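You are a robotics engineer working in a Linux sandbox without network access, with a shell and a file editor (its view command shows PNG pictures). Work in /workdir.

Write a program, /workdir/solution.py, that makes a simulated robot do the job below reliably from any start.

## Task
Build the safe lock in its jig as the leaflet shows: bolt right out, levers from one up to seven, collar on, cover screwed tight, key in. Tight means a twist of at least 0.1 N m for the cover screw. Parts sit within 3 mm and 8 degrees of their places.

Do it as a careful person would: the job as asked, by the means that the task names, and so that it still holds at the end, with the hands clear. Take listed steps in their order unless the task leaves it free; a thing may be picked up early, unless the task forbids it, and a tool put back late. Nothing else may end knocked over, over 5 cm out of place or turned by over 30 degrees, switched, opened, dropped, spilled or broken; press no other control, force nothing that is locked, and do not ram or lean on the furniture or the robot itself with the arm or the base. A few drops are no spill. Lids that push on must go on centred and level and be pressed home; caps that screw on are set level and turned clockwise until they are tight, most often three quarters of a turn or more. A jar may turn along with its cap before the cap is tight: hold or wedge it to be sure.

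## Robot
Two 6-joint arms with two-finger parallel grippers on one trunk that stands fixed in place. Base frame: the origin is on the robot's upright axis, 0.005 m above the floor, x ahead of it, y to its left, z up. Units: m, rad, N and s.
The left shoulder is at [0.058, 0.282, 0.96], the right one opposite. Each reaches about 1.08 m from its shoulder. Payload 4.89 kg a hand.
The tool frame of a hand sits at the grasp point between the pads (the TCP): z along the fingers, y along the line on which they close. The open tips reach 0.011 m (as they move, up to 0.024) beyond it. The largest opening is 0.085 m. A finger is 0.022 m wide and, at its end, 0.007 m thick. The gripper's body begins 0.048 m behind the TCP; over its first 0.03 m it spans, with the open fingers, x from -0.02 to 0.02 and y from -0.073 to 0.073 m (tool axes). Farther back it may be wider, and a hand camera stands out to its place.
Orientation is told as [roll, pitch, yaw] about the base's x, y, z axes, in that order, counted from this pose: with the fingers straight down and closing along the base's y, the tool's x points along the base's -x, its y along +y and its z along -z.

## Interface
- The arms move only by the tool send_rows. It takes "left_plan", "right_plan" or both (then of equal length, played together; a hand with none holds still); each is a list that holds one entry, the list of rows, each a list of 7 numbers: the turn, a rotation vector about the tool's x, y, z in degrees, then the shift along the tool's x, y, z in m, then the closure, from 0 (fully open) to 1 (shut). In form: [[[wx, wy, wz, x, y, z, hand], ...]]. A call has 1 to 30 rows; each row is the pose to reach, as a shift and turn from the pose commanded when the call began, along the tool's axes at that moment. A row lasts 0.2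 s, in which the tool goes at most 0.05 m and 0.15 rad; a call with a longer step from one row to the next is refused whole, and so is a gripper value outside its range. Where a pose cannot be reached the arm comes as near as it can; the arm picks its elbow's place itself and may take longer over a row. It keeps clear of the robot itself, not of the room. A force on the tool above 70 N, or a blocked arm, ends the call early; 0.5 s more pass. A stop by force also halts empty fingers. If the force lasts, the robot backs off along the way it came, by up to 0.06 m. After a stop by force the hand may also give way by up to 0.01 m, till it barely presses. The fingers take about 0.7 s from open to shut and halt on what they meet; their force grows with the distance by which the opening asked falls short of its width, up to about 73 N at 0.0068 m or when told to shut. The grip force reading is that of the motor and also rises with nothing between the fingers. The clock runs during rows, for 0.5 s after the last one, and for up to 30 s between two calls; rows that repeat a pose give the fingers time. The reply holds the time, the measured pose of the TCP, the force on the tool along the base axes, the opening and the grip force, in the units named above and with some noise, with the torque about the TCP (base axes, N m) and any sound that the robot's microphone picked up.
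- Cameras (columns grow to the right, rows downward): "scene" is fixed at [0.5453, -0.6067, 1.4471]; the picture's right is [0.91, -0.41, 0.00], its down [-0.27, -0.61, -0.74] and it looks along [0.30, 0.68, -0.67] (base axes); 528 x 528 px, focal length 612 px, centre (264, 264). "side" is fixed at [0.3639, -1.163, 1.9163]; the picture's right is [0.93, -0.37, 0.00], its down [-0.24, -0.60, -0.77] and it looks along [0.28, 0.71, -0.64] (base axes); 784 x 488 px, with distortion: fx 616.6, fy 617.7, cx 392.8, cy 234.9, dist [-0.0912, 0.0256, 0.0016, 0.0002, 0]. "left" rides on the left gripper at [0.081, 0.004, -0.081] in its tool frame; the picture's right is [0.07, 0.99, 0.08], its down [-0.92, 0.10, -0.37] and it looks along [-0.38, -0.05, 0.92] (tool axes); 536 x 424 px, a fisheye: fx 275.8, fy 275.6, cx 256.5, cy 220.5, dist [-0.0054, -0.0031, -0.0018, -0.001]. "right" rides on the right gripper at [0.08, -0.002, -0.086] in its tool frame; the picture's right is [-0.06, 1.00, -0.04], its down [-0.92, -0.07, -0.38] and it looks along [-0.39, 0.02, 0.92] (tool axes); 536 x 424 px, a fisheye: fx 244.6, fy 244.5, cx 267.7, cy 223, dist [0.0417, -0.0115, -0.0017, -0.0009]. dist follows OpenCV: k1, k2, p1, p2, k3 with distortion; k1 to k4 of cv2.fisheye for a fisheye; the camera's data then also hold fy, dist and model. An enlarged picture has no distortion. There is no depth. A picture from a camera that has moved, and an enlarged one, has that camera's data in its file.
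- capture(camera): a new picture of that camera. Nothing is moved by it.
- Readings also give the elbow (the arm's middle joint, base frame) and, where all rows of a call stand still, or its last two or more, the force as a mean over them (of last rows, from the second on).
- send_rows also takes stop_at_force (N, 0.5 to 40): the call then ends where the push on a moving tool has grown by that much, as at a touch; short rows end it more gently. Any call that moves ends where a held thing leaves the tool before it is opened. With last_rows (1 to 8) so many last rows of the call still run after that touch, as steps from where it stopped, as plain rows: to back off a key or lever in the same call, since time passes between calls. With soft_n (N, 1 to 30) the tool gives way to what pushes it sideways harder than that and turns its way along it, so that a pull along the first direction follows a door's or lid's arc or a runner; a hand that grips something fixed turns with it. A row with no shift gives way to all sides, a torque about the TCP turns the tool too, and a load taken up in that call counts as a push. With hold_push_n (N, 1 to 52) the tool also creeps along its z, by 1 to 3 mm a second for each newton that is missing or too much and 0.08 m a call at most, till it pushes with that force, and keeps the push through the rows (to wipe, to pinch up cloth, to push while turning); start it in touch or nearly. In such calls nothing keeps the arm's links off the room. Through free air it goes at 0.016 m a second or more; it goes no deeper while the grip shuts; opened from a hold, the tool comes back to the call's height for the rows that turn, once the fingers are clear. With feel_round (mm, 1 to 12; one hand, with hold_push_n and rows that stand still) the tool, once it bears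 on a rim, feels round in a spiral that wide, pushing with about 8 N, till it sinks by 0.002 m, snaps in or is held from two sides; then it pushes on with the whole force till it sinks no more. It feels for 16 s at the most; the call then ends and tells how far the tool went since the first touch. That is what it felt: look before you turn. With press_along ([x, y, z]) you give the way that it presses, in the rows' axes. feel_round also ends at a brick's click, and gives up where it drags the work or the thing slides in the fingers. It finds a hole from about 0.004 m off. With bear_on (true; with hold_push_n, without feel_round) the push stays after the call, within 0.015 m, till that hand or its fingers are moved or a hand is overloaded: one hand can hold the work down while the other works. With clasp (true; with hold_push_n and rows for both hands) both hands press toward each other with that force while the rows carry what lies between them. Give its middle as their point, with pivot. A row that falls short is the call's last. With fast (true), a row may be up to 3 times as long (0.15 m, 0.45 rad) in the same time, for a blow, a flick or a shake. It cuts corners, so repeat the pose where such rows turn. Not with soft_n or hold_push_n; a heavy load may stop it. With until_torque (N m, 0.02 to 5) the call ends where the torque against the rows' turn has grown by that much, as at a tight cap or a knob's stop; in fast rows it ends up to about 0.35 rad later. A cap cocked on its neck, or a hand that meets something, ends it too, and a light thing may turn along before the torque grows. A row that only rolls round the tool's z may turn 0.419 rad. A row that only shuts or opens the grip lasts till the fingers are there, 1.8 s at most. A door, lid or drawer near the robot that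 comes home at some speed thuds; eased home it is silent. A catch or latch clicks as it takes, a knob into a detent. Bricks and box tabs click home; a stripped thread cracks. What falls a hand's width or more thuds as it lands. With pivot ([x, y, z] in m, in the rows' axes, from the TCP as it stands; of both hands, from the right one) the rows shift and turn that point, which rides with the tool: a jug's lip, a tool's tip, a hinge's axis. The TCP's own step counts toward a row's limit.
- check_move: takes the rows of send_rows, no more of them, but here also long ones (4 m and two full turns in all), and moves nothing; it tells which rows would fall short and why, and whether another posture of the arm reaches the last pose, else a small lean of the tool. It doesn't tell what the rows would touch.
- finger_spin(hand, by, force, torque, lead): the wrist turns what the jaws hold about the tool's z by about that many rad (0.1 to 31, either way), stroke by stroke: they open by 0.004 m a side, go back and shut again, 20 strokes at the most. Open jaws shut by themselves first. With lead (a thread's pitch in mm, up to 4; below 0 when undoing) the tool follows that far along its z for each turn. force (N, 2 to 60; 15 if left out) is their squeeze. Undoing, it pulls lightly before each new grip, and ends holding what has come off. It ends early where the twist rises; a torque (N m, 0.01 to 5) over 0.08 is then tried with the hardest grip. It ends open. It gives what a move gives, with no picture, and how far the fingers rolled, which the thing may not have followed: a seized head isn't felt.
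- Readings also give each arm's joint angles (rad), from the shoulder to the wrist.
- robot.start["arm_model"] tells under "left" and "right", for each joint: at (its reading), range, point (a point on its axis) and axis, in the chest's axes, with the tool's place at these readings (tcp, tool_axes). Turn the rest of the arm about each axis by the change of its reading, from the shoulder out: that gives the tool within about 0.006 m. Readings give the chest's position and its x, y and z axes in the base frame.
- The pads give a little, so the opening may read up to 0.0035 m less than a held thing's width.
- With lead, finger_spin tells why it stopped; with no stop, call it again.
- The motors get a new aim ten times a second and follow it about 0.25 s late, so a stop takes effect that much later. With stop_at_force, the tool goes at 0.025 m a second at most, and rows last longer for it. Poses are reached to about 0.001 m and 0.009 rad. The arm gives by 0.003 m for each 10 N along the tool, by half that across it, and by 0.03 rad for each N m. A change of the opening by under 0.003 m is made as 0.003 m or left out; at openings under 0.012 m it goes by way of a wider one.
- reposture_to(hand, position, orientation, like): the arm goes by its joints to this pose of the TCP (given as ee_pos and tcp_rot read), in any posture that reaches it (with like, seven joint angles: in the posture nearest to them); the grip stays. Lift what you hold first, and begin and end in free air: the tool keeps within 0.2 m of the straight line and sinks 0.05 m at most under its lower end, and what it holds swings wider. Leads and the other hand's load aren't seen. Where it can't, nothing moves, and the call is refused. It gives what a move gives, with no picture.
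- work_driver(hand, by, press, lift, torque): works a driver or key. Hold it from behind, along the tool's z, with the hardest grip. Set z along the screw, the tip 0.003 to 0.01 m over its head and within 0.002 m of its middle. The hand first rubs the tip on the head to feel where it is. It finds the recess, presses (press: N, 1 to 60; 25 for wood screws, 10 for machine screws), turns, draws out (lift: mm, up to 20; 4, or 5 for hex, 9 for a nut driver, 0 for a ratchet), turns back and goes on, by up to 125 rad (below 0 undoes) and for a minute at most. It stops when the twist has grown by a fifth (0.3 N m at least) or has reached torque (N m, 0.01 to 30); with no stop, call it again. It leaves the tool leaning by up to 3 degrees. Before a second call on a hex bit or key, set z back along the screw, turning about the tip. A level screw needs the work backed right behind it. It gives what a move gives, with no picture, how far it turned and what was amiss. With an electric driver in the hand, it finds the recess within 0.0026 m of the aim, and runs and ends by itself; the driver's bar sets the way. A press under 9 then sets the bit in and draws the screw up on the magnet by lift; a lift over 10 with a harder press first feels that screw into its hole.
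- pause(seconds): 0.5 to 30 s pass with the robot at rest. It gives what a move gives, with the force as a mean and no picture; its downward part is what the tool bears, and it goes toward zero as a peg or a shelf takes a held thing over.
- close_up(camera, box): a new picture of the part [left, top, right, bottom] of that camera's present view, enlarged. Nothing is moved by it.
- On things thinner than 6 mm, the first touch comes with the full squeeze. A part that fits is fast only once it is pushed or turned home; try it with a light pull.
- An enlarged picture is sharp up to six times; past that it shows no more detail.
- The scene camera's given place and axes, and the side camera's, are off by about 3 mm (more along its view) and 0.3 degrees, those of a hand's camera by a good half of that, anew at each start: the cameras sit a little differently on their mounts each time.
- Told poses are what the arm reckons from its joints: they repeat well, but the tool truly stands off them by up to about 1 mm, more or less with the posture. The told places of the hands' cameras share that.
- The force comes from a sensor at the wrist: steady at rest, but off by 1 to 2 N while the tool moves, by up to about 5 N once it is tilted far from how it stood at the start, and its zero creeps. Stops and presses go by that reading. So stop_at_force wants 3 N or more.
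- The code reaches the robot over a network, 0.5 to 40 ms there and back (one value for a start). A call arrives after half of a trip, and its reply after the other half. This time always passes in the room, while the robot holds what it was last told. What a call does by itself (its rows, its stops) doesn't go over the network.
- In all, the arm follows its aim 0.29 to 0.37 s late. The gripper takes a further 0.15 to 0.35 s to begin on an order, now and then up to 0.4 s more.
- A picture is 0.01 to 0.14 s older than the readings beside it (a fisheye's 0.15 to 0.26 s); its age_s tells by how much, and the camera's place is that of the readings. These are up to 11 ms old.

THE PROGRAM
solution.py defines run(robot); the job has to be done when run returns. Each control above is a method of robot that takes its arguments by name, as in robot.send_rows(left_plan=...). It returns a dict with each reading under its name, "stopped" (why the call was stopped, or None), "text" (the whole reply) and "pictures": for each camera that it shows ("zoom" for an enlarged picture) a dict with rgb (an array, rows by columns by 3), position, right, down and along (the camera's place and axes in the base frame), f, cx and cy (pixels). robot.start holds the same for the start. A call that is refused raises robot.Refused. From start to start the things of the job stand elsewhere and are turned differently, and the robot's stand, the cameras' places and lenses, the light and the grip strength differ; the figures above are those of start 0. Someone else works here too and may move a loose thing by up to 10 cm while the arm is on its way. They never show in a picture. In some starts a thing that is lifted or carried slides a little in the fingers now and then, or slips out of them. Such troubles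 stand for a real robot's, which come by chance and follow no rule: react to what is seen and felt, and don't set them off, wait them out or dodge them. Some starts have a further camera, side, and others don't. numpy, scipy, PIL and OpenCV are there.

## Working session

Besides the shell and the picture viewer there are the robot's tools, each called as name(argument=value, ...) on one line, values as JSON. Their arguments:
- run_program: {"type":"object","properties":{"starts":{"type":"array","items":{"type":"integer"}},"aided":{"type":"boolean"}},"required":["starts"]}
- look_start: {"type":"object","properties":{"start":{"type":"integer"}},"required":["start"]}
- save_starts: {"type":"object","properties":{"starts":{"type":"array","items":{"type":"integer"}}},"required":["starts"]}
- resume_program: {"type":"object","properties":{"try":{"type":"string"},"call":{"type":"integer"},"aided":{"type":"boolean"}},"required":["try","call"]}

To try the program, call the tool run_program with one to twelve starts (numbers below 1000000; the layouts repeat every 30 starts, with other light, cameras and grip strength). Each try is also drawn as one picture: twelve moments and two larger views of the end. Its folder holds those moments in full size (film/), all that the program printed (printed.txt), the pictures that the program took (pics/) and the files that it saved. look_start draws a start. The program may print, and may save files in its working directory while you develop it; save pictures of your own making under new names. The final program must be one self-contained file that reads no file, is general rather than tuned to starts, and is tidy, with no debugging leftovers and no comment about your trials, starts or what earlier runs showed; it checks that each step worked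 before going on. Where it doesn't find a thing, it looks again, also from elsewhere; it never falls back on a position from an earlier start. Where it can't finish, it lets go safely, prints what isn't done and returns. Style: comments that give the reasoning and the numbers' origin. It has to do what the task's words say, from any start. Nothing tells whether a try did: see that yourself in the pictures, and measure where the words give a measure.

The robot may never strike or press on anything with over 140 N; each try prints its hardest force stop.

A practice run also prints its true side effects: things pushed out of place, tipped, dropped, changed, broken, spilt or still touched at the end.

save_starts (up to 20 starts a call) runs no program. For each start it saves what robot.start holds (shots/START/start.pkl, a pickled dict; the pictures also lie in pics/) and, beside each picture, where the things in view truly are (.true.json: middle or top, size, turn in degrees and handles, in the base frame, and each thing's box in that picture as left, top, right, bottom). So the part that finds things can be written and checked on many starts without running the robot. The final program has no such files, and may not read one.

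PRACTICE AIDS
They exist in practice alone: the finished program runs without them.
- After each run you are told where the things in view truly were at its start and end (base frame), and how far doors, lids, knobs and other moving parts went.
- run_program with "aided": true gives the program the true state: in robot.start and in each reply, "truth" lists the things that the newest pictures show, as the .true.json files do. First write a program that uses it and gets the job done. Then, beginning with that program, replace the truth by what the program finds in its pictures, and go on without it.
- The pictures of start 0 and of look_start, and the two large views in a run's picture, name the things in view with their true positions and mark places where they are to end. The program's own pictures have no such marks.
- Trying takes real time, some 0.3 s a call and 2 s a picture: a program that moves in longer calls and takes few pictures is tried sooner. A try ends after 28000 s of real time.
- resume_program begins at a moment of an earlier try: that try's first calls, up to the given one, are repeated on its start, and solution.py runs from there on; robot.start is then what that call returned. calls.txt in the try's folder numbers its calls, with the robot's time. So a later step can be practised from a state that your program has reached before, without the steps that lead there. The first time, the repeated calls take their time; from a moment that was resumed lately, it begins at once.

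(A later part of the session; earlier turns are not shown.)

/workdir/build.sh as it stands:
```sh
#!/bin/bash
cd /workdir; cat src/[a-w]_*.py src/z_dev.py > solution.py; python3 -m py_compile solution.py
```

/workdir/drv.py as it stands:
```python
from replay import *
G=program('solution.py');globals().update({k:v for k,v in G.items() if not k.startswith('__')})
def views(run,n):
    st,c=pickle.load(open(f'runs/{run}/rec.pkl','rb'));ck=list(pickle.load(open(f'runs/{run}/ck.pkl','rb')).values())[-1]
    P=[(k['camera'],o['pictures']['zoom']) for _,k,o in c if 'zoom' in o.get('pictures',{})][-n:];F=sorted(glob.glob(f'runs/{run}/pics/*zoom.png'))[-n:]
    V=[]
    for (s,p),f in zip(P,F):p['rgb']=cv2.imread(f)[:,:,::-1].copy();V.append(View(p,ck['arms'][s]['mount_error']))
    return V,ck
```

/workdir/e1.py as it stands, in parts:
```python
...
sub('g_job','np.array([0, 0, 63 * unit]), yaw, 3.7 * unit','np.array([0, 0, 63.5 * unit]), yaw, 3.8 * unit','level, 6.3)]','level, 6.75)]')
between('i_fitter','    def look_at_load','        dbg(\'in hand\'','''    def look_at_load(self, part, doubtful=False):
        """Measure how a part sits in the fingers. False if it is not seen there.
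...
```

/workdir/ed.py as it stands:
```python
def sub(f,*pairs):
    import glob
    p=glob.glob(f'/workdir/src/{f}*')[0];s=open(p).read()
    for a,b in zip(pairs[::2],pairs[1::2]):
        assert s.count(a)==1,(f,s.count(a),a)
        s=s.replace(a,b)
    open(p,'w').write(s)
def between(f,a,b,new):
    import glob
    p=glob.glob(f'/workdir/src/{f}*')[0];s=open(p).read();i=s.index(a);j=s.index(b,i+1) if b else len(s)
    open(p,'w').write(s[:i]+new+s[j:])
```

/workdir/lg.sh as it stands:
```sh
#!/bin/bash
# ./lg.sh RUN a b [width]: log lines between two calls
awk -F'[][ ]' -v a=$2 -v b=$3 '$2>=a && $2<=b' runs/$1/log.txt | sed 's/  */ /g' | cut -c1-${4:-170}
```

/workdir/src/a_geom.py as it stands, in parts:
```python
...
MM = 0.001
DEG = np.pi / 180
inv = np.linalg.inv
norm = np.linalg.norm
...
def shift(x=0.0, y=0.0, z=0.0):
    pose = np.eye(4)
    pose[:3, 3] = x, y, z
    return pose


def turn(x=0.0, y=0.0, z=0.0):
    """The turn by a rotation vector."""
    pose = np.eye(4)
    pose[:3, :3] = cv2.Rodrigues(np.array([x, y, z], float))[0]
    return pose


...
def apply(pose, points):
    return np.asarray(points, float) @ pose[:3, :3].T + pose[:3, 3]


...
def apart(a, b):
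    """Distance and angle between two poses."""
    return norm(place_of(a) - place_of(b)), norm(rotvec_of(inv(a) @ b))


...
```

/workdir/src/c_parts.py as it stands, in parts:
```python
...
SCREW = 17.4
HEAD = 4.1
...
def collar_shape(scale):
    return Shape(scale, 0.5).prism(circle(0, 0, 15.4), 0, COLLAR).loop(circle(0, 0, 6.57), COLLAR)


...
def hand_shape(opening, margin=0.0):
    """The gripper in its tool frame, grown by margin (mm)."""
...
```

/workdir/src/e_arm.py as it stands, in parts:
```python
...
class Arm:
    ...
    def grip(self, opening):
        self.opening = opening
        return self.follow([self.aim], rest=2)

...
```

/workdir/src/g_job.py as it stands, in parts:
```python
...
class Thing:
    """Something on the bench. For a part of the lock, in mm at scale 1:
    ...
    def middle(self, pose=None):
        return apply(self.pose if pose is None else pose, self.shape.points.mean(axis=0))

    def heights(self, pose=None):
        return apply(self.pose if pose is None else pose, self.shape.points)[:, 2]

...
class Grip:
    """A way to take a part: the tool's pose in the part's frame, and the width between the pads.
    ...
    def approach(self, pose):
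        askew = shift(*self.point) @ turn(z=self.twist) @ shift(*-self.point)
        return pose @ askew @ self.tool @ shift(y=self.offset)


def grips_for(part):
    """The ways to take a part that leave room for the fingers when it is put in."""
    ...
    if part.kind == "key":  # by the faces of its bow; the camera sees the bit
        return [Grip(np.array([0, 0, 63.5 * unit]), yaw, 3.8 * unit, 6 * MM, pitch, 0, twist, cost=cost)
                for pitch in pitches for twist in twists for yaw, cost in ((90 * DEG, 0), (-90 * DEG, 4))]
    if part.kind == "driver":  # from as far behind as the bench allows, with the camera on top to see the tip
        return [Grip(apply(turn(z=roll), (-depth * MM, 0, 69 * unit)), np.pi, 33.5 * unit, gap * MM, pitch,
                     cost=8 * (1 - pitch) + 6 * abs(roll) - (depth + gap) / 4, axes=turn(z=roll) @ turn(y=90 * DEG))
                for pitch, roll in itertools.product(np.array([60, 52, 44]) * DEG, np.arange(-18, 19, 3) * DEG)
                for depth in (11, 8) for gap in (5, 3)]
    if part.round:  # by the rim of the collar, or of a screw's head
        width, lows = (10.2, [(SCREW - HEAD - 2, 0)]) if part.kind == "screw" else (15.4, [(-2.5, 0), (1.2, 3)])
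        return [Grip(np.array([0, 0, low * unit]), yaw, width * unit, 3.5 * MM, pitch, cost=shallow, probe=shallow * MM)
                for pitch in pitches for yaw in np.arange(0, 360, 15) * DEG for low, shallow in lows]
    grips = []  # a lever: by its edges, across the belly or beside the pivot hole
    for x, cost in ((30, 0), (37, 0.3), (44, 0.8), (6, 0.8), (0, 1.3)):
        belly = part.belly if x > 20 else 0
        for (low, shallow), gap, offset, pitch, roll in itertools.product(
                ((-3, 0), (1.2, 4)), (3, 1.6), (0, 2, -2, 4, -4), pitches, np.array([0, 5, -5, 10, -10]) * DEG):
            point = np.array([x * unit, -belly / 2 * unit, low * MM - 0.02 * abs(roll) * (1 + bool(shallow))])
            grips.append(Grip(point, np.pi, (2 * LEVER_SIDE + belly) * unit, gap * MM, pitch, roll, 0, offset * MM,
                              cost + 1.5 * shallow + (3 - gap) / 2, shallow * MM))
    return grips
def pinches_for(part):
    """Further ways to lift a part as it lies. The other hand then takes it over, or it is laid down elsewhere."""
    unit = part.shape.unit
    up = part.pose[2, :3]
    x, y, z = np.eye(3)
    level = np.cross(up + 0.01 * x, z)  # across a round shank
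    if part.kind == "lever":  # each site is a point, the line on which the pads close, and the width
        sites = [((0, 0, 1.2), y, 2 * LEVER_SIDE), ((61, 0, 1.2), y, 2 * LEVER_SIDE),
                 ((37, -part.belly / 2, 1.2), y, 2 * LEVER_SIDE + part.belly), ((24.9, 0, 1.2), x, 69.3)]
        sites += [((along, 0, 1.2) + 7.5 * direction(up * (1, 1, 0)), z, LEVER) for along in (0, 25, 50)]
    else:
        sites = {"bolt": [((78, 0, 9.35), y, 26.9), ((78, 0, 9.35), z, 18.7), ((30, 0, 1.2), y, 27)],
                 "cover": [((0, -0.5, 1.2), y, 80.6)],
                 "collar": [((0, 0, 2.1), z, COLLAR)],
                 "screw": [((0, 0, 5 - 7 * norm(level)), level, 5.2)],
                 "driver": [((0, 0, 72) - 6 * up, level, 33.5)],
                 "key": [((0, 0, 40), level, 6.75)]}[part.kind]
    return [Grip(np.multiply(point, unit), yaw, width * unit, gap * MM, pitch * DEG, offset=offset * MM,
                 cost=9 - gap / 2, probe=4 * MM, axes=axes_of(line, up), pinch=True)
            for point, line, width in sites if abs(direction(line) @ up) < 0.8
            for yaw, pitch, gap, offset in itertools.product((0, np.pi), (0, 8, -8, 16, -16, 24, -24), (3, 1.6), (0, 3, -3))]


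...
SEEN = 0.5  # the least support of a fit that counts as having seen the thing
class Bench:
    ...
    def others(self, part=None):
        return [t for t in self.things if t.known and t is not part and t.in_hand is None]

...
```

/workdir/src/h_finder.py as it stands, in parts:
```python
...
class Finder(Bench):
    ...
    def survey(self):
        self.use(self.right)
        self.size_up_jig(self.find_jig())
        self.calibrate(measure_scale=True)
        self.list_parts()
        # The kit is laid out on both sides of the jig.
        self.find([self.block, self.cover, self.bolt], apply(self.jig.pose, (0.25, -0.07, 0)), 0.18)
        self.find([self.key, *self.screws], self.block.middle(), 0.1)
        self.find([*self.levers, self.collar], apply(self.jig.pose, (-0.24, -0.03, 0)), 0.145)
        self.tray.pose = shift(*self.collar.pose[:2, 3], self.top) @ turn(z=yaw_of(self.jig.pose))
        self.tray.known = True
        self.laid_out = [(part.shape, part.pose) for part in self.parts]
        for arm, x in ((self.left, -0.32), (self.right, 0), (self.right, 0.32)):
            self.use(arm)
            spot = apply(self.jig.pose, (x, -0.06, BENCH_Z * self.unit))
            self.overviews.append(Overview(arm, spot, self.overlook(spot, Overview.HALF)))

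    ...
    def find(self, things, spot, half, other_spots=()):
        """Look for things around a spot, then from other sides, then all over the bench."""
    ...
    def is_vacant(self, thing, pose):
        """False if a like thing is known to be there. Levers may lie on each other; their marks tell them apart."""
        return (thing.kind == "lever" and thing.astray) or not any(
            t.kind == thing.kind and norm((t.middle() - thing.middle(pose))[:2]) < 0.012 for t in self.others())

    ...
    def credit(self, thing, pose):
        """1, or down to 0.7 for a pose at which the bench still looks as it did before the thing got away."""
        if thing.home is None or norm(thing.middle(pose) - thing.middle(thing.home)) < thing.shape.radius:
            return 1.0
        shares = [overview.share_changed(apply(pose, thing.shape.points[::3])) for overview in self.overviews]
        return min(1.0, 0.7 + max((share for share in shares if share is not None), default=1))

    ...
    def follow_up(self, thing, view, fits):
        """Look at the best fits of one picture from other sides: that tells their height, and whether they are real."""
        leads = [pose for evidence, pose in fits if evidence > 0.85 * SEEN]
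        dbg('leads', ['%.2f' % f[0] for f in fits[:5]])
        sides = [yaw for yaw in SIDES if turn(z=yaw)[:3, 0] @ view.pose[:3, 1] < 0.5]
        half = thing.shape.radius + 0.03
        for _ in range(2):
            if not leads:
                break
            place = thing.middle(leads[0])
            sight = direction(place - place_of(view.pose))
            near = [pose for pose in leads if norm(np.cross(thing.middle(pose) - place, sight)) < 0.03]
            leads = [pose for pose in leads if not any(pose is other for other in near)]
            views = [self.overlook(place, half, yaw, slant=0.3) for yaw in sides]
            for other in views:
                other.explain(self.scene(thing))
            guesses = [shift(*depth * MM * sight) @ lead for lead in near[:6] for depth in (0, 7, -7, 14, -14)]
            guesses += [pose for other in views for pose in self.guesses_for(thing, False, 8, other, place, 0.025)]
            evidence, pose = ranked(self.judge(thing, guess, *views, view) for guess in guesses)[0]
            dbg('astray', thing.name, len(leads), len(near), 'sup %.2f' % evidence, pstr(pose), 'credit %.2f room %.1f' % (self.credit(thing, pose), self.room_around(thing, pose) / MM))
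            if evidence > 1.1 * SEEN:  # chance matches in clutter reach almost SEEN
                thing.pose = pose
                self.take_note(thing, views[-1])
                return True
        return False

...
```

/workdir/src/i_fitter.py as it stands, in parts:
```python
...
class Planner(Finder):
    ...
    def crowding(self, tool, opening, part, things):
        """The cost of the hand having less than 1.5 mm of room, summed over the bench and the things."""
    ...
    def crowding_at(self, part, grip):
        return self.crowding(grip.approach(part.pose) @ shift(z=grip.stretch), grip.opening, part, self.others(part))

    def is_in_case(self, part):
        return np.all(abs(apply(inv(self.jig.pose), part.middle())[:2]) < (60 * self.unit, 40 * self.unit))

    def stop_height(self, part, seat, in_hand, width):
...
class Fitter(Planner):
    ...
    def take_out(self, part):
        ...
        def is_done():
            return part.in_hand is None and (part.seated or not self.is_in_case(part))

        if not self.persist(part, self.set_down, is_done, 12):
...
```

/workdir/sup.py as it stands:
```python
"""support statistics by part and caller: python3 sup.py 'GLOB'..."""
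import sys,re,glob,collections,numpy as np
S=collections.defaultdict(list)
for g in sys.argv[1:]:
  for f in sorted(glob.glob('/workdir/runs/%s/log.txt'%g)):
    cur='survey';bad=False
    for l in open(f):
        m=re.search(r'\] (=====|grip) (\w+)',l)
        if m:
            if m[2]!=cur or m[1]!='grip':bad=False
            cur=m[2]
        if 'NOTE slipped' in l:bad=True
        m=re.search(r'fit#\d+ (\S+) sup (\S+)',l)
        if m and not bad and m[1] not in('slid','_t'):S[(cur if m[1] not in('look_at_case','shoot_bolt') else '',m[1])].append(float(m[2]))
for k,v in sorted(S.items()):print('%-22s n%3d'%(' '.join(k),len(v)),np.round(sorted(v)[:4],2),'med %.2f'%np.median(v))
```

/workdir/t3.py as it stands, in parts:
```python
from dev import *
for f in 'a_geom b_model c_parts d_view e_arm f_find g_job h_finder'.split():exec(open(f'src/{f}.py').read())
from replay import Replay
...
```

View /workdir/v/f.png

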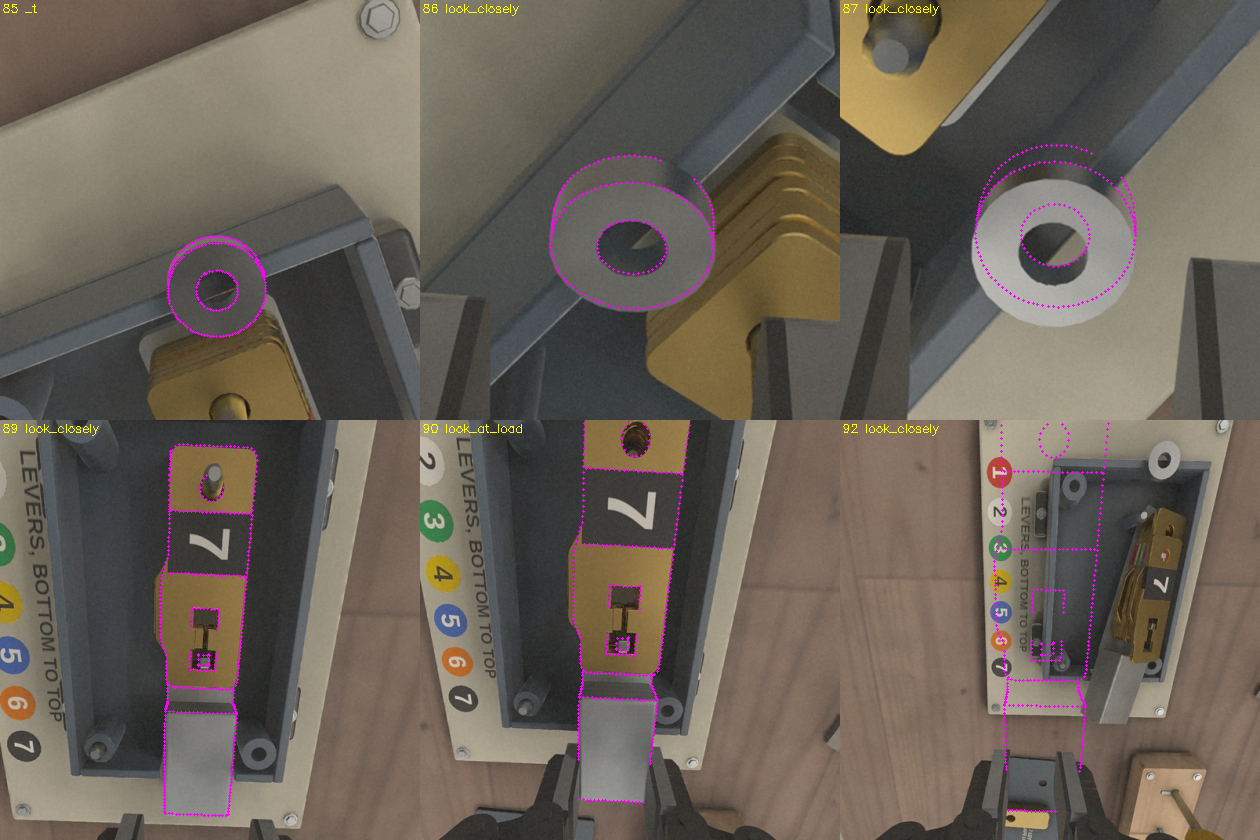

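```bash
cd /workdir && cat > /tmp/e4.py <<'EOF'
import sys; sys.path.insert(0,'/workdir')
from ed import *
sub('h_finder','''        self.find([self.key, *self.screws], self.block.middle(), 0.1)
''','''        self.find([self.key], self.block.middle(), 0.1)
        self.find(self.screws, self.block.middle(), 0.06)
''','''        """False if a like thing is known to be there. Levers may lie on each other; their marks tell them apart."""
        return (thing.kind == "lever" and thing.astray) or not any(
            t.kind == thing.kind and norm((t.middle() - thing.middle(pose))[:2]) < 0.012 for t in self.others())''',
'''        """False if a like thing or the key is there. Levers may lie on each other; their marks tell them apart."""
        return (thing.kind == "lever" and thing.astray) or not any(
            t.kind in (thing.kind, "key") and norm((t.middle() - thing.middle(pose))[:2]) < 0.012 for t in self.others())''',
'default=1))','default=0))',
'''        leads = [pose for evidence, pose in fits if evidence > 0.85 * SEEN]''','''        # Chance matches in clutter reach almost SEEN. The key gets less, as its bright shank mirrors the bench.
        enough = (0.9 if thing is self.key else 1.1) * SEEN
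        leads = [pose for evidence, pose in fits if evidence > 0.78 * enough]''',
'''            if evidence > 1.1 * SEEN:  # chance matches in clutter reach almost SEEN''','''            if evidence > enough:''')
sub('g_job','''    if part.round:  # by the rim of the collar, or of a screw's head
        width, lows = (10.2, [(SCREW - HEAD - 2, 0)]) if part.kind == "screw" else (15.4, [(-2.5, 0), (1.2, 3)])
        return [Grip(np.array([0, 0, low * unit]), yaw, width * unit, 3.5 * MM, pitch, cost=shallow, probe=shallow * MM)
                for pitch in pitches for yaw in np.arange(0, 360, 15) * DEG for low, shallow in lows]
''','''    attitudes = list(itertools.product(np.arange(0, 360, 15) * DEG, pitches))
    if part.kind == "screw":  # by the rim of its head
        return [Grip(np.array([0, 0, (SCREW - HEAD - 2) * unit]), yaw, 10.2 * unit, 3.5 * MM, pitch) for yaw, pitch in attitudes]
    if part.kind == "collar":  # by its rim; on a flat surface, leaning pads reach that only near their lower corner
        return [Grip(apply(turn(z=yaw), (-2 * shallow * np.sign(pitch), 0, low)) * unit, yaw, 15.4 * unit, 3.5 * MM, pitch,
                     cost=shallow, probe=shallow * MM) for yaw, pitch in attitudes for low, shallow in ((-2.5, 0), (1.2, 3))]
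''')
sub('i_fitter','''        return self.crowding(grip.approach(part.pose) @ shift(z=grip.stretch), grip.opening, part, self.others(part))

    def is_in_case(self, part):
        return np.all(abs(apply(inv(self.jig.pose), part.middle())[:2]) < (60 * self.unit, 40 * self.unit))
''','''        """The crowding of the open fingers and, where a part has fallen, also that of the closed ones."""
        tool = grip.approach(part.pose)
        stages = [(tool @ shift(z=grip.stretch), grip.opening)] + [(tool, grip.width)] * part.astray
        return max(self.crowding(*stage, part, self.others(part)) for stage in stages)

    def is_in_case(self, part):
        x, y, _ = apply(inv(self.jig.pose), part.middle()) / self.unit
        return abs(x) < 60 and abs(y) < 40 and part.heights().min() < self.jig.pose[2, 3] - 3 * MM
''','''            return part.in_hand is None and (part.seated or not self.is_in_case(part))
''','''            return part.in_hand is None and (part.seated or part.heights().min() < self.top + 0.008)
''')
EOF
python3 /tmp/e4.py; ./build.sh; python3 - <<'EOF'
from drv import *
t=Thing('collar',collar_shape(1))
for g in grips_for(t):
    if g.probe and abs(g.yaw-30*DEG)<.01 and abs(abs(g.pitch)-16*DEG)<.01:
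        P=apply(g.tool,hand_shape(.015).points);k=np.argsort(P[:,2])[:4];print(g.pitch/DEG,P[k].mean(0)*1e3)
EOF
```

```text
16.0 [0.31 0.18 1.46]
-16.0 [-1.94 -1.12  1.23]
```

```bash
cd /workdir && python3 - <<'EOF'
from ed import *
sub('g_job','''"key": [((0, 0, 40), level, 6.75)]}''','''"key": [((0, 0, 40), level, 6.75), ((0, 0, 33), level, 6.75), ((0, -3.8, 11), y, 14.4)]}''')
EOF
./build.sh
```

```text
(no output)
```

run_program(starts=[91,93,98,99,104,105,106,107,108,109,95,103], aided=true)

```text
start 91: the program ran to its end; ended at 1130 s after 620 calls; force stops 0; side effects: none; picture: runs/035_start91/film.png
truly, at the start (base frame, m): red marked lever middle [0.861, 0.138, 0.754], turned -95.0 degrees; white marked lever middle [0.804, 0.142, 0.754], turned -97.0 degrees; green marked lever middle [0.874, 0.225, 0.754], turned -96.0 degrees; yellow marked lever middle [0.761, 0.238, 0.754], turned -99.0 degrees; blue marked lever middle [0.924, 0.201, 0.753], turned -99.0 degrees; orange marked lever middle [0.813, 0.231, 0.754], turned -97.0 degrees; black marked lever middle [0.758, 0.141, 0.754], turned -85.0 degrees; lever collar middle [0.921, 0.137, 0.755], turned -95.0 degrees; lock bolt middle [0.641, -0.224, 0.746], turned -103.0 degrees; lock cover middle [0.752, -0.252, 0.742], turned 79.0 degrees; safe key middle [0.914, -0.231, 0.784], turned -95.0 degrees; cover screw middle [0.907, -0.274, 0.762], turned -95.0 degrees; cover screw middle [0.904, -0.317, 0.762], turned -95.0 degrees
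truly, at the end (base frame, m): red marked lever middle [0.857, -0.044, 0.754], turned -96.0 degrees; white marked lever middle [0.857, -0.044, 0.756], turned -95.0 degrees; green marked lever middle [0.859, -0.045, 0.759], turned -95.0 degrees; yellow marked lever middle [0.857, -0.044, 0.761], turned -95.0 degrees; blue marked lever middle [0.858, -0.044, 0.763], turned -95.0 degrees; orange marked lever middle [0.856, -0.044, 0.766], turned -95.0 degrees; black marked lever middle [0.858, -0.044, 0.768], turned -95.0 degrees; lever collar middle [0.861, -0.019, 0.771], turned -162.0 degrees; lock bolt middle [0.856, -0.07, 0.762], turned -95.0 degrees; lock cover middle [0.851, -0.053, 0.782], turned -94.0 degrees; safe key middle [0.914, -0.231, 0.784], turned -95.0 degrees; cover screw middle [0.826, -0.003, 0.779], turned -169.0 degrees; cover screw middle [0.884, -0.137, 0.75], turned -165.0 degrees; stubby screwdriver middle [0.829, -0.375, 0.751], turned 25.0 degrees
Stopped: the screw 2 would not go in its place.
Not done: screw 2 is not in place; key is not in place; screw 1 is not tight; screw 2 is not tight.

start 93: the program ran to its end; ended at 1293 s after 721 calls; force stops 0; side effects: none; picture: runs/035_start93/film.png
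truly, at the start (base frame, m): red marked lever middle [0.797, 0.21, 0.76], turned -88.0 degrees; white marked lever middle [0.736, 0.31, 0.76], turned 83.0 degrees; green marked lever middle [0.852, 0.216, 0.76], turned -91.0 degrees; yellow marked lever middle [0.795, 0.316, 0.76], turned 93.0 degrees; blue marked lever middle [0.909, 0.288, 0.76], turned -90.0 degrees; orange marked lever middle [0.855, 0.291, 0.76], turned -91.0 degrees; black marked lever middle [0.739, 0.208, 0.76], turned -86.0 degrees; lever collar middle [0.911, 0.213, 0.761], turned -88.0 degrees; lock bolt middle [0.664, -0.215, 0.753], turned -82.0 degrees; lock cover middle [0.757, -0.185, 0.749], turned -67.0 degrees; safe key middle [0.945, -0.151, 0.792], turned -88.0 degrees; cover screw middle [0.943, -0.196, 0.77], turned -88.0 degrees; cover screw middle [0.944, -0.241, 0.77], turned -88.0 degrees; stubby screwdriver middle [0.783, -0.359, 0.758], turned -63.0 degrees
truly, at the end (base frame, m): red marked lever middle [0.868, 0.027, 0.761], turned -89.0 degrees; white marked lever middle [0.866, 0.027, 0.764], turned -89.0 degrees; green marked lever middle [0.87, 0.027, 0.766], turned -89.0 degrees; yellow marked lever middle [0.868, 0.027, 0.769], turned -88.0 degrees; blue marked lever middle [0.87, 0.027, 0.771], turned -88.0 degrees; orange marked lever middle [0.868, 0.027, 0.773], turned -88.0 degrees; black marked lever middle [0.87, 0.027, 0.776], turned -88.0 degrees; lever collar middle [0.869, 0.053, 0.779], turned 115.0 degrees; lock bolt middle [0.871, 0.0, 0.769], turned -88.0 degrees; lock cover middle [0.862, 0.017, 0.79], turned -89.0 degrees; safe key middle [0.842, 0.016, 0.802], turned -88.0 degrees; cover screw middle [0.831, 0.066, 0.781], turned -14.0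 degrees; cover screw middle [0.894, -0.032, 0.781], turned -87.0 degrees; stubby screwdriver middle [0.78, -0.361, 0.758], turned -65.0 degrees
The lock is built.

start 98: the program ran to its end; ended at 1931 s after 815 calls; force stops 1, the hardest at 77 N; side effects: none; picture: runs/035_start98/film.png
truly, at the start (base frame, m): red marked lever middle [0.763, 0.144, 0.754], turned 77.0 degrees; white marked lever middle [0.879, 0.216, 0.754], turned -107.0 degrees; green marked lever middle [0.932, 0.21, 0.754], turned -100.0 degrees; yellow marked lever middle [0.768, 0.215, 0.754], turned -100.0 degrees; blue marked lever middle [0.81, 0.135, 0.754], turned -90.0 degrees; orange marked lever middle [0.878, 0.141, 0.754], turned 80.0 degrees; black marked lever middle [0.818, 0.214, 0.754], turned -104.0 degrees; lever collar middle [0.927, 0.116, 0.755], turned -96.0 degrees; lock bolt middle [0.624, -0.331, 0.747], turned 71.0 degrees; lock cover middle [0.74, -0.295, 0.743], turned 1.0 degrees; safe key middle [0.914, -0.251, 0.785], turned -96.0 degrees; cover screw middle [0.904, -0.294, 0.764], turned -96.0 degrees; cover screw middle [0.9, -0.338, 0.764], turned -96.0 degrees
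truly, at the end (base frame, m): red marked lever middle [0.859, -0.063, 0.755], turned -95.0 degrees; white marked lever middle [0.858, -0.063, 0.757], turned -95.0 degrees; green marked lever middle [0.861, -0.063, 0.76], turned -95.0 degrees; yellow marked lever middle [0.86, -0.063, 0.762], turned -95.0 degrees; blue marked lever middle [0.86, -0.063, 0.764], turned -96.0 degrees; orange marked lever middle [0.859, -0.063, 0.767], turned -96.0 degrees; black marked lever middle [0.86, -0.063, 0.769], turned -96.0 degrees; lever collar middle [0.863, -0.038, 0.773], turned -98.0 degrees; lock bolt middle [0.858, -0.089, 0.763], turned -96.0 degrees; lock cover middle [0.853, -0.072, 0.784], turned -96.0 degrees; safe key middle [0.912, -0.25, 0.786], turned -97.0 degrees; cover screw middle [0.877, -0.124, 0.774], turned 92.0 degrees; cover screw middle [0.828, -0.021, 0.774], turned 159.0 degrees; stubby screwdriver middle [0.892, -0.446, 0.744], turned -37.0 degrees
Stopped: the arm met something on its way.
Not done: key is not in place.

start 99: the program ran to its end; ended at 1599 s after 730 calls; force stops 0; side effects: none; picture: runs/035_start99/film.png
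truly, at the start (base frame, m): red marked lever middle [0.717, 0.149, 0.754], turned -102.0 degrees; white marked lever middle [0.82, 0.223, 0.754], turned -87.0 degrees; green marked lever middle [0.824, 0.138, 0.754], turned -87.0 degrees; yellow marked lever middle [0.705, 0.232, 0.754], turned -87.0 degrees; blue marked lever middle [0.874, 0.241, 0.754], turned -87.0 degrees; orange marked lever middle [0.767, 0.23, 0.754], turned -81.0 degrees; black marked lever middle [0.768, 0.143, 0.754], turned -88.0 degrees; lever collar middle [0.88, 0.142, 0.754], turned -87.0 degrees; lock bolt middle [0.662, -0.333, 0.746], turned 155.0 degrees; lock cover middle [0.827, -0.321, 0.742], turned 41.0 degrees; safe key middle [0.924, -0.224, 0.784], turned -87.0 degrees; cover screw middle [0.923, -0.267, 0.762], turned -87.0 degrees; cover screw middle [0.926, -0.31, 0.762], turned -87.0 degrees; stubby screwdriver middle [0.72, -0.438, 0.75], turned 29.0 degrees
truly, at the end (base frame, m): red marked lever middle [0.842, -0.046, 0.754], turned -86.0 degrees; white marked lever middle [0.841, -0.046, 0.756], turned -86.0 degrees; green marked lever middle [0.844, -0.046, 0.758], turned -87.0 degrees; yellow marked lever middle [0.842, -0.046, 0.761], turned -87.0 degrees; blue marked lever middle [0.843, -0.046, 0.763], turned -87.0 degrees; orange marked lever middle [0.842, -0.046, 0.766], turned -86.0 degrees; black marked lever middle [0.843, -0.046, 0.768], turned -87.0 degrees; lever collar middle [0.842, -0.022, 0.771], turned 111.0 degrees; lock bolt middle [0.845, -0.072, 0.761], turned -87.0 degrees; lock cover middle [0.836, -0.056, 0.782], turned -87.0 degrees; safe key middle [0.817, -0.058, 0.793], turned -87.0 degrees; cover screw middle [0.805,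 -0.01, 0.773], turned -123.0 degrees; cover screw middle [0.869, -0.102, 0.773], turned -157.0 degrees; stubby screwdriver middle [0.719, -0.435, 0.75], turned 30.0 degrees
The lock is built.

start 104: the program ran to its end; ended at 1367 s after 644 calls; force stops 0; side effects: none; picture: runs/035_start104/film.png
truly, at the start (base frame, m): red marked lever middle [0.905, 0.23, 0.757], turned 84.0 degrees; white marked lever middle [0.853, 0.24, 0.757], turned -91.0 degrees; green marked lever middle [0.728, 0.158, 0.757], turned -91.0 degrees; yellow marked lever middle [0.739, 0.264, 0.757], turned -97.0 degrees; blue marked lever middle [0.84, 0.14, 0.757], turned -99.0 degrees; orange marked lever middle [0.794, 0.258, 0.757], turned -97.0 degrees; black marked lever middle [0.782, 0.185, 0.757], turned 92.0 degrees; lever collar middle [0.896, 0.145, 0.758], turned -97.0 degrees; lock bolt middle [0.676, -0.282, 0.749], turned 153.0 degrees; lock cover middle [0.67, -0.133, 0.745], turned 98.0 degrees; safe key middle [0.878, -0.223, 0.786], turned -97.0 degrees; cover screw middle [0.869, -0.265, 0.765], turned -97.0 degrees; cover screw middle [0.865, -0.307, 0.765], turned -97.0 degrees
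truly, at the end (base frame, m): red marked lever middle [0.826, -0.034, 0.757], turned -96.0 degrees; white marked lever middle [0.825, -0.033, 0.759], turned -97.0 degrees; green marked lever middle [0.828, -0.034, 0.761], turned -97.0 degrees; yellow marked lever middle [0.827, -0.034, 0.764], turned -96.0 degrees; blue marked lever middle [0.828, -0.034, 0.766], turned -97.0 degrees; orange marked lever middle [0.825, -0.034, 0.768], turned -97.0 degrees; black marked lever middle [0.827, -0.034, 0.771], turned -97.0 degrees; lever collar middle [0.831, -0.01, 0.774], turned -179.0 degrees; lock bolt middle [0.825, -0.059, 0.764], turned -97.0 degrees; lock cover middle [0.82, -0.042, 0.784], turned -97.0 degrees; safe key middle [0.799, -0.04, 0.796], turned -95.0 degrees; cover screw middle [0.797, 0.007, 0.775], turned -110.0 degrees; cover screw middle [0.843, -0.092, 0.775], turned 19.0 degrees; stubby screwdriver middle [0.836, -0.407, 0.753], turned 45.0 degrees
The lock is built.

start 105: the program ran to its end; ended at 1203 s after 575 calls; force stops 0; side effects: none; picture: runs/035_start105/film.png
truly, at the start (base frame, m): red marked lever middle [0.762, 0.155, 0.768], turned -86.0 degrees; white marked lever middle [0.75, 0.246, 0.768], turned -96.0 degrees; green marked lever middle [0.809, 0.259, 0.768], turned -86.0 degrees; yellow marked lever middle [0.714, 0.157, 0.768], turned 80.0 degrees; blue marked lever middle [0.81, 0.177, 0.768], turned -75.0 degrees; orange marked lever middle [0.863, 0.258, 0.768], turned -66.0 degrees; black marked lever middle [0.698, 0.274, 0.768], turned 95.0 degrees; lever collar middle [0.875, 0.163, 0.769], turned -86.0 degrees; lock bolt middle [0.693, -0.427, 0.76], turned 50.0 degrees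; lock cover middle [0.734, -0.239, 0.756], turned -104.0 degrees; safe key middle [0.927, -0.202, 0.797], turned -86.0 degrees; cover screw middle [0.927, -0.244, 0.776], turned -86.0 degrees; cover screw middle [0.93, -0.287, 0.776], turned -86.0 degrees; stubby screwdriver middle [0.888, -0.405, 0.764], turned -11.0 degrees
truly, at the end (base frame, m): red marked lever middle [0.841, -0.025, 0.768], turned -86.0 degrees; white marked lever middle [0.84, -0.026, 0.77], turned -85.0 degrees; green marked lever middle [0.842, -0.026, 0.772], turned -85.0 degrees; yellow marked lever middle [0.841, -0.025, 0.775], turned -85.0 degrees; blue marked lever middle [0.842, -0.026, 0.777], turned -86.0 degrees; orange marked lever middle [0.84, -0.025, 0.779], turned -85.0 degrees; black marked lever middle [0.842, -0.026, 0.782], turned -85.0 degrees; lever collar middle [0.84, -0.001, 0.785], turned -171.0 degrees; lock bolt middle [0.845, -0.051, 0.775], turned -86.0 degrees; lock cover middle [0.836, -0.035, 0.795], turned -86.0 degrees; safe key middle [0.817, -0.037, 0.807], turned -86.0 degrees; cover screw middle [0.804, 0.009, 0.786], turned 149.0 degrees; cover screw middle [0.868, -0.08, 0.786], turned -155.0 degrees; stubby screwdriver middle [0.89, -0.403, 0.764], turned -22.0 degrees
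The lock is built.

start 106: the program ran to its end; ended at 990 s after 486 calls; force stops 0; side effects: none; picture: runs/035_start106/film.png
truly, at the start (base frame, m): red marked lever middle [0.817, 0.238, 0.762], turned -87.0 degrees; white marked lever middle [0.87, 0.229, 0.762], turned -82.0 degrees; green marked lever middle [0.757, 0.253, 0.762], turned 85.0 degrees; yellow marked lever middle [0.753, 0.151, 0.762], turned -91.0 degrees; blue marked lever middle [0.808, 0.161, 0.762], turned -100.0 degrees; orange marked lever middle [0.859, 0.149, 0.762], turned 87.0 degrees; black marked lever middle [0.919, 0.224, 0.762], turned -103.0 degrees; lever collar middle [0.918, 0.139, 0.763], turned -95.0 degrees; lock bolt middle [0.651, -0.33, 0.755], turned -3.0 degrees; lock cover middle [0.713, -0.213, 0.75], turned -70.0 degrees; safe key middle [0.911, -0.228, 0.794], turned -95.0 degrees; cover screw middle [0.904, -0.272, 0.771], turned -95.0 degrees; cover screw middle [0.9, -0.316, 0.771], turned -95.0 degrees; stubby screwdriver middle [0.75, -0.434, 0.759], turned 25.0 degrees
truly, at the end (base frame, m): red marked lever middle [0.855, -0.042, 0.763], turned -95.0 degrees; white marked lever middle [0.854, -0.041, 0.765], turned -95.0 degrees; green marked lever middle [0.856, -0.042, 0.767], turned -95.0 degrees; yellow marked lever middle [0.854, -0.041, 0.77], turned -95.0 degrees; blue marked lever middle [0.855, -0.042, 0.772], turned -95.0 degrees; orange marked lever middle [0.854, -0.041, 0.775], turned -95.0 degrees; black marked lever middle [0.856, -0.042, 0.777], turned -95.0 degrees; lever collar middle [0.858, -0.017, 0.781], turned -147.0 degrees; lock bolt middle [0.854, -0.069, 0.771], turned -95.0 degrees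; lock cover middle [0.848, -0.051, 0.792], turned -95.0 degrees; safe key middle [0.826, -0.049, 0.804], turned -95.0 degrees; cover screw middle [0.874, -0.103, 0.782], turned -44.0 degrees; cover screw middle [0.822, 0.0, 0.782], turned -16.0 degrees; stubby screwdriver middle [0.75, -0.432, 0.759], turned 26.0 degrees
The lock is built.

start 107: the program ran to its end; ended at 1053 s after 518 calls; force stops 0; side effects: none; picture: runs/035_start107/film.png
truly, at the start (base frame, m): red marked lever middle [0.736, 0.164, 0.75], turned 94.0 degrees; white marked lever middle [0.844, 0.244, 0.75], turned -90.0 degrees; green marked lever middle [0.845, 0.14, 0.75], turned -95.0 degrees; yellow marked lever middle [0.738, 0.246, 0.75], turned -88.0 degrees; blue marked lever middle [0.901, 0.238, 0.75], turned -90.0 degrees; orange marked lever middle [0.79, 0.237, 0.75], turned -93.0 degrees; black marked lever middle [0.794, 0.158, 0.75], turned 84.0 degrees; lever collar middle [0.903, 0.144, 0.751], turned -90.0 degrees; lock bolt middle [0.674, -0.325, 0.743], turned 62.0 degrees; lock cover middle [0.824, -0.285, 0.738], turned 22.0 degrees; safe key middle [0.928, -0.221, 0.782], turned -90.0 degrees; cover screw middle [0.925, -0.266, 0.76], turned -90.0 degrees; cover screw middle [0.925, -0.311, 0.76], turned -90.0 degrees; stubby screwdriver middle [0.899, -0.419, 0.747], turned -20.0 degrees
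truly, at the end (base frame, m): red marked lever middle [0.856, -0.041, 0.751], turned -90.0 degrees; white marked lever middle [0.855, -0.041, 0.753], turned -90.0 degrees; green marked lever middle [0.857, -0.041, 0.756], turned -90.0 degrees; yellow marked lever middle [0.856, -0.041, 0.758], turned -90.0 degrees; blue marked lever middle [0.857, -0.041, 0.761], turned -90.0 degrees; orange marked lever middle [0.855, -0.041, 0.763], turned -90.0 degrees; black marked lever middle [0.857, -0.041, 0.766], turned -90.0 degrees; lever collar middle [0.857, -0.015, 0.769], turned -31.0 degrees; lock bolt middle [0.857, -0.067, 0.759], turned -90.0 degrees; lock cover middle [0.849, -0.051, 0.78], turned -90.0 degrees; safe key middle [0.828, -0.051, 0.792], turned -90.0 degrees; cover screw middle [0.88, -0.101, 0.771], turned -57.0 degrees; cover screw middle [0.819, -0.001, 0.771], turned 51.0 degrees; stubby screwdriver middle [0.899, -0.418, 0.747], turned -20.0 degrees
The lock is built.

start 108: the program ran to its end; ended at 1343 s after 750 calls; force stops 0; side effects: none; picture: runs/035_start108/film.png
truly, at the start (base frame, m): red marked lever middle [0.766, 0.274, 0.767], turned -95.0 degrees; white marked lever middle [0.82, 0.37, 0.767], turned -97.0 degrees; green marked lever middle [0.712, 0.266, 0.767], turned -67.0 degrees; yellow marked lever middle [0.768, 0.371, 0.767], turned -89.0 degrees; blue marked lever middle [0.713, 0.367, 0.767], turned -88.0 degrees; orange marked lever middle [0.828, 0.271, 0.767], turned 91.0 degrees; black marked lever middle [0.882, 0.364, 0.767], turned 87.0 degrees; lever collar middle [0.884, 0.272, 0.768], turned -89.0 degrees; lock bolt middle [0.649, -0.212, 0.76], turned 102.0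 degrees; lock cover middle [0.765, -0.123, 0.755], turned -103.0 degrees; safe key middle [0.914, -0.094, 0.798], turned -89.0 degrees; cover screw middle [0.91, -0.138, 0.776], turned -89.0 degrees; cover screw middle [0.91, -0.182, 0.776], turned -89.0 degrees; stubby screwdriver middle [0.897, -0.271, 0.764], turned 24.0 degrees
truly, at the end (base frame, m): red marked lever middle [0.839, 0.087, 0.768], turned -89.0 degrees; white marked lever middle [0.837, 0.086, 0.77], turned -89.0 degrees; green marked lever middle [0.84, 0.086, 0.772], turned -89.0 degrees; yellow marked lever middle [0.838, 0.086, 0.775], turned -90.0 degrees; blue marked lever middle [0.839, 0.086, 0.777], turned -89.0 degrees; orange marked lever middle [0.838, 0.086, 0.78], turned -89.0 degrees; black marked lever middle [0.839, 0.087, 0.782], turned -89.0 degrees; lever collar middle [0.84, 0.112, 0.785], turned 77.0 degrees; lock bolt middle [0.84, 0.06, 0.776], turned -89.0 degrees; lock cover middle [0.832, 0.077, 0.796], turned -90.0 degrees; safe key middle [0.81, 0.076, 0.808], turned -89.0 degrees; cover screw middle [0.802, 0.125, 0.787], turned 148.0 degrees; cover screw middle [0.863, 0.027, 0.787], turned -76.0 degrees
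The lock is built.

start 109: the program ran to its end; ended at 1053 s after 510 calls; force stops 0; side effects: none; picture: runs/035_start109/film.png
truly, at the start (base frame, m): red marked lever middle [0.759, 0.15, 0.76], turned -96.0 degrees; white marked lever middle [0.817, 0.214, 0.76], turned -82.0 degrees; green marked lever middle [0.809, 0.138, 0.76], turned -86.0 degrees; yellow marked lever middle [0.704, 0.235, 0.76], turned -91.0 degrees; blue marked lever middle [0.871, 0.228, 0.76], turned -96.0 degrees; orange marked lever middle [0.758, 0.233, 0.76], turned -87.0 degrees; black marked lever middle [0.706, 0.133, 0.76], turned -89.0 degrees; lever collar middle [0.872, 0.133, 0.761], turned -91.0 degrees; lock bolt middle [0.659, -0.197, 0.753], turned -98.0 degrees; lock cover middle [0.764, -0.276, 0.748], turned 123.0 degrees; safe key middle [0.893, -0.234, 0.791], turned -91.0 degrees; cover screw middle [0.887, -0.277, 0.769], turned -91.0 degrees; cover screw middle [0.887, -0.321, 0.769], turned -91.0 degrees; stubby screwdriver middle [0.83, -0.442, 0.757], turned -32.0 degrees
truly, at the end (base frame, m): red marked lever middle [0.822, -0.051, 0.76], turned -91.0 degrees; white marked lever middle [0.82, -0.052, 0.763], turned -91.0 degrees; green marked lever middle [0.823, -0.052, 0.765], turned -92.0 degrees; yellow marked lever middle [0.821, -0.051, 0.768], turned -90.0 degrees; blue marked lever middle [0.823, -0.052, 0.77], turned -90.0 degrees; orange marked lever middle [0.821, -0.051, 0.772], turned -91.0 degrees; black marked lever middle [0.823, -0.051, 0.775], turned -90.0 degrees; lever collar middle [0.823, -0.026, 0.778], turned 73.0 degrees; lock bolt middle [0.823, -0.078, 0.768], turned -91.0 degrees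; lock cover middle [0.816, -0.062, 0.789], turned -91.0 degrees; safe key middle [0.794, -0.061, 0.801], turned -91.0 degrees; cover screw middle [0.787, -0.012, 0.78], turned -128.0 degrees; cover screw middle [0.845, -0.111, 0.78], turned -148.0 degrees; stubby screwdriver middle [0.833, -0.439, 0.757], turned -31.0 degrees
The lock is built.

start 95: the program ran to its end; ended at 1321 s after 717 calls; force stops 0; side effects: none; picture: runs/035_start95/film.png
truly, at the start (base frame, m): red marked lever middle [0.869, 0.086, 0.754], turned -74.0 degrees; white marked lever middle [0.924, 0.174, 0.754], turned -100.0 degrees; green marked lever middle [0.917, 0.095, 0.754], turned -86.0 degrees; yellow marked lever middle [0.817, 0.196, 0.754], turned -95.0 degrees; blue marked lever middle [0.817, 0.113, 0.754], turned -102.0 degrees; orange marked lever middle [0.872, 0.191, 0.754], turned -95.0 degrees; black marked lever middle [0.978, 0.161, 0.754], turned -107.0 degrees; lever collar middle [0.977, 0.08, 0.754], turned -95.0 degrees; lock bolt middle [0.718, -0.306, 0.746], turned -133.0 degrees; lock cover middle [0.865, -0.319, 0.742], turned 74.0 degrees; safe key middle [0.967, -0.288, 0.783], turned -95.0 degrees; cover screw middle [0.959, -0.33, 0.762], turned -95.0 degrees; cover screw middle [0.955, -0.372, 0.762], turned -95.0 degrees
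truly, at the end (base frame, m): red marked lever middle [0.912, -0.101, 0.754], turned -95.0 degrees; white marked lever middle [0.911, -0.1, 0.756], turned -95.0 degrees; green marked lever middle [0.913, -0.1, 0.758], turned -95.0 degrees; yellow marked lever middle [0.912, -0.1, 0.761], turned -95.0 degrees; blue marked lever middle [0.913, -0.1, 0.763], turned -95.0 degrees; orange marked lever middle [0.911, -0.1, 0.765], turned -95.0 degrees; black marked lever middle [0.912, -0.1, 0.768], turned -95.0 degrees; lever collar middle [0.915, -0.076, 0.771], turned -57.0 degrees; lock bolt middle [0.911, -0.126, 0.761], turned -95.0 degrees; lock cover middle [0.904, -0.109, 0.781], turned -95.0 degrees; safe key middle [0.884, -0.108, 0.793], turned -95.0 degrees; cover screw middle [0.929, -0.159, 0.772], turned -142.0 degrees; stubby screwdriver middle [0.914, -0.511, 0.75], turned -78.0 degrees
The lock is built.

start 103: the program ran to its end; ended at 1413 s after 734 calls; force stops 0; side effects: none; picture: runs/035_start103/film.png
truly, at the start (base frame, m): red marked lever middle [0.826, 0.12, 0.767], turned -91.0 degrees; white marked lever middle [0.89, 0.218, 0.767], turned -92.0 degrees; green marked lever middle [0.828, 0.209, 0.767], turned -96.0 degrees; yellow marked lever middle [0.776, 0.219, 0.767], turned -92.0 degrees; blue marked lever middle [0.886, 0.134, 0.767], turned 84.0 degrees; orange marked lever middle [0.938, 0.201, 0.767], turned 81.0 degrees; black marked lever middle [0.77, 0.143, 0.767], turned -93.0 degrees; lever collar middle [0.94, 0.118, 0.768], turned -91.0 degrees; lock bolt middle [0.733, -0.133, 0.76], turned -102.0 degrees; lock cover middle [0.838, -0.27, 0.755], turned -73.0 degrees; safe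 key middle [0.956, -0.248, 0.799], turned -91.0 degrees; cover screw middle [0.952, -0.292, 0.777], turned -91.0 degrees; cover screw middle [0.951, -0.337, 0.777], turned -91.0 degrees
truly, at the end (base frame, m): red marked lever middle [0.888, -0.066, 0.768], turned -91.0 degrees; white marked lever middle [0.887, -0.066, 0.77], turned -91.0 degrees; green marked lever middle [0.89, -0.065, 0.773], turned -90.0 degrees; yellow marked lever middle [0.887, -0.065, 0.775], turned -94.0 degrees; blue marked lever middle [0.889, -0.066, 0.778], turned -91.0 degrees; orange marked lever middle [0.888, -0.065, 0.78], turned -91.0 degrees; black marked lever middle [0.889, -0.065, 0.783], turned -90.0 degrees; lever collar middle [0.89, -0.04, 0.786], turned -54.0 degrees; lock bolt middle [0.889, -0.092, 0.776], turned -91.0 degrees; lock cover middle [0.882, -0.076, 0.797], turned -91.0 degrees; safe key middle [0.86, -0.076, 0.809], turned -91.0 degrees; cover screw middle [0.853, -0.025, 0.788], turned -14.0 degrees; cover screw middle [0.911, -0.126, 0.788], turned 22.0 degrees; stubby screwdriver middle [0.915, -0.39, 0.764], turned -22.0 degrees
The lock is built.
```

```bash
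cd /workdir && python3 sv.py '035_*' | cut -c1-520
```

```text
## 035_start103
 76 SLIP: b e.84 FOUND@97(0mm t1/0) gripl2 OK 
 183 set-down b1430,198 e.94 FOUND@208(1mm t1/0) gripr8 OK 
 722 missed-seat OK 
 [734 1413s] END scale 
## 035_start104
 60 SLIP: b e.96 FOUND@81(0mm t0/0) gripr0 OK 
 185 SLIP: b1011,100,77 e.94 FOUND@206(1mm t1/0) pinchl28 set-down b861,64,48,35 e.96 FOUND@238(0mm t1/0) gripl7 
 246 SLIP: b1210,105,105 e.94 FOUND@266(0mm t1/0) gripl7 OK at_load#101=.49 
 [644 1366s] END scale 
## 035_start105
 119 SLIP: b112,48,37 none e.89 FOUND@143(0mm t0/0) gripl1 OK 
 [575 1203s] END scale 
## 035_start106
 [486 990s] END scale 1
## 035_start107
 [518 1053s] END scale 
## 035_start108
at_load#160=.48 
 [750 1343s] END scale 
## 035_start109
 [510 1053s] END scale 
## 035_start91
 155 SLIP: b849,83,44,36 e.94 FOUND@176(0mm t0/0) gripr11 no-hold gripr13 no-hold gripr15 closely#69=.48 b923,49,35,32 e.97 FOUND@217(0mm t1/0) gripr21 no-hold gripr25 drag-1.6 b1037,49,35,35 e.94 FOUND@251(0mm t1/0) gripl7 OK 
 343 SLIP: b379 e.73 FOUND@363(0mm t79/78) pinchr40 no-hold pinchr40 no-hold pinchr41 no-hold pinchr44 no-hold pinchr41 no-hold pinchr42 no-hold pinchr49 no-hold pinchr49 no-hold pinchr50 no-hold pinchr51 no-hold pinchr55 no-hold pinchr51 no-hold pinchr49 no-hold pinchr54 no-hold pinchr54 no-hold pinchr61 no-hold pinchr60 no-hold pinchr57 no-hold pinchr64 no-hold pinchr59 no-hold pinchr62 no-hold pinchr63 no-hold pinchr65 no-hold pinchr60 no-hold pinchr68 no-hold pinchr65 no-hold pinchr53 no-hold 
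 [620 1130s] END scale 
## 035_start93
 [721 1293s] END scale 
## 035_start95
 [717 1321s] END scale 
## 035_start98
 526 set-down b1761,41,39,31 e.84 FOUND@551(4mm t83/166) gripr1 gripr0 
 572 SLIP: b85 e.39 e.40 e.28 none e.43 e.36 e.45 FOUND@635(17mm t163/0) pinchr8 closely#187=.26 b37,33,33 e.35 e.44 e.36 none e.35 e.48 FOUND@693(24mm t43/0) gripr0 no-hold gripr2 no-hold gripr4 no-hold gripr2 no-hold gripr4 no-hold gripr4 no-hold gripr4 no-hold gripr7 closely#196=.43 b48,42 e.36 e.33 e.44 e.31 none e.36 e.37 <813 !! send_rows ['stopped in row 4 (right hand): the force on the tool passed its limit at 77 N (the readings are> 
 [815 1932s] END scale 
## 035_start99
closely#110=.33 b none e.47 e.46 e.49 e.51 none e.27 none none e.40 e.41 e.45 e.45 none e.36 e.35 none none e.37 e.35 e.42 e.40 none e.30 e.31 none e.28 e.29 e.29 none e.28 none e.82 FOUND@471(3mm t82/0) 
 [730 1599s] END scale 
```

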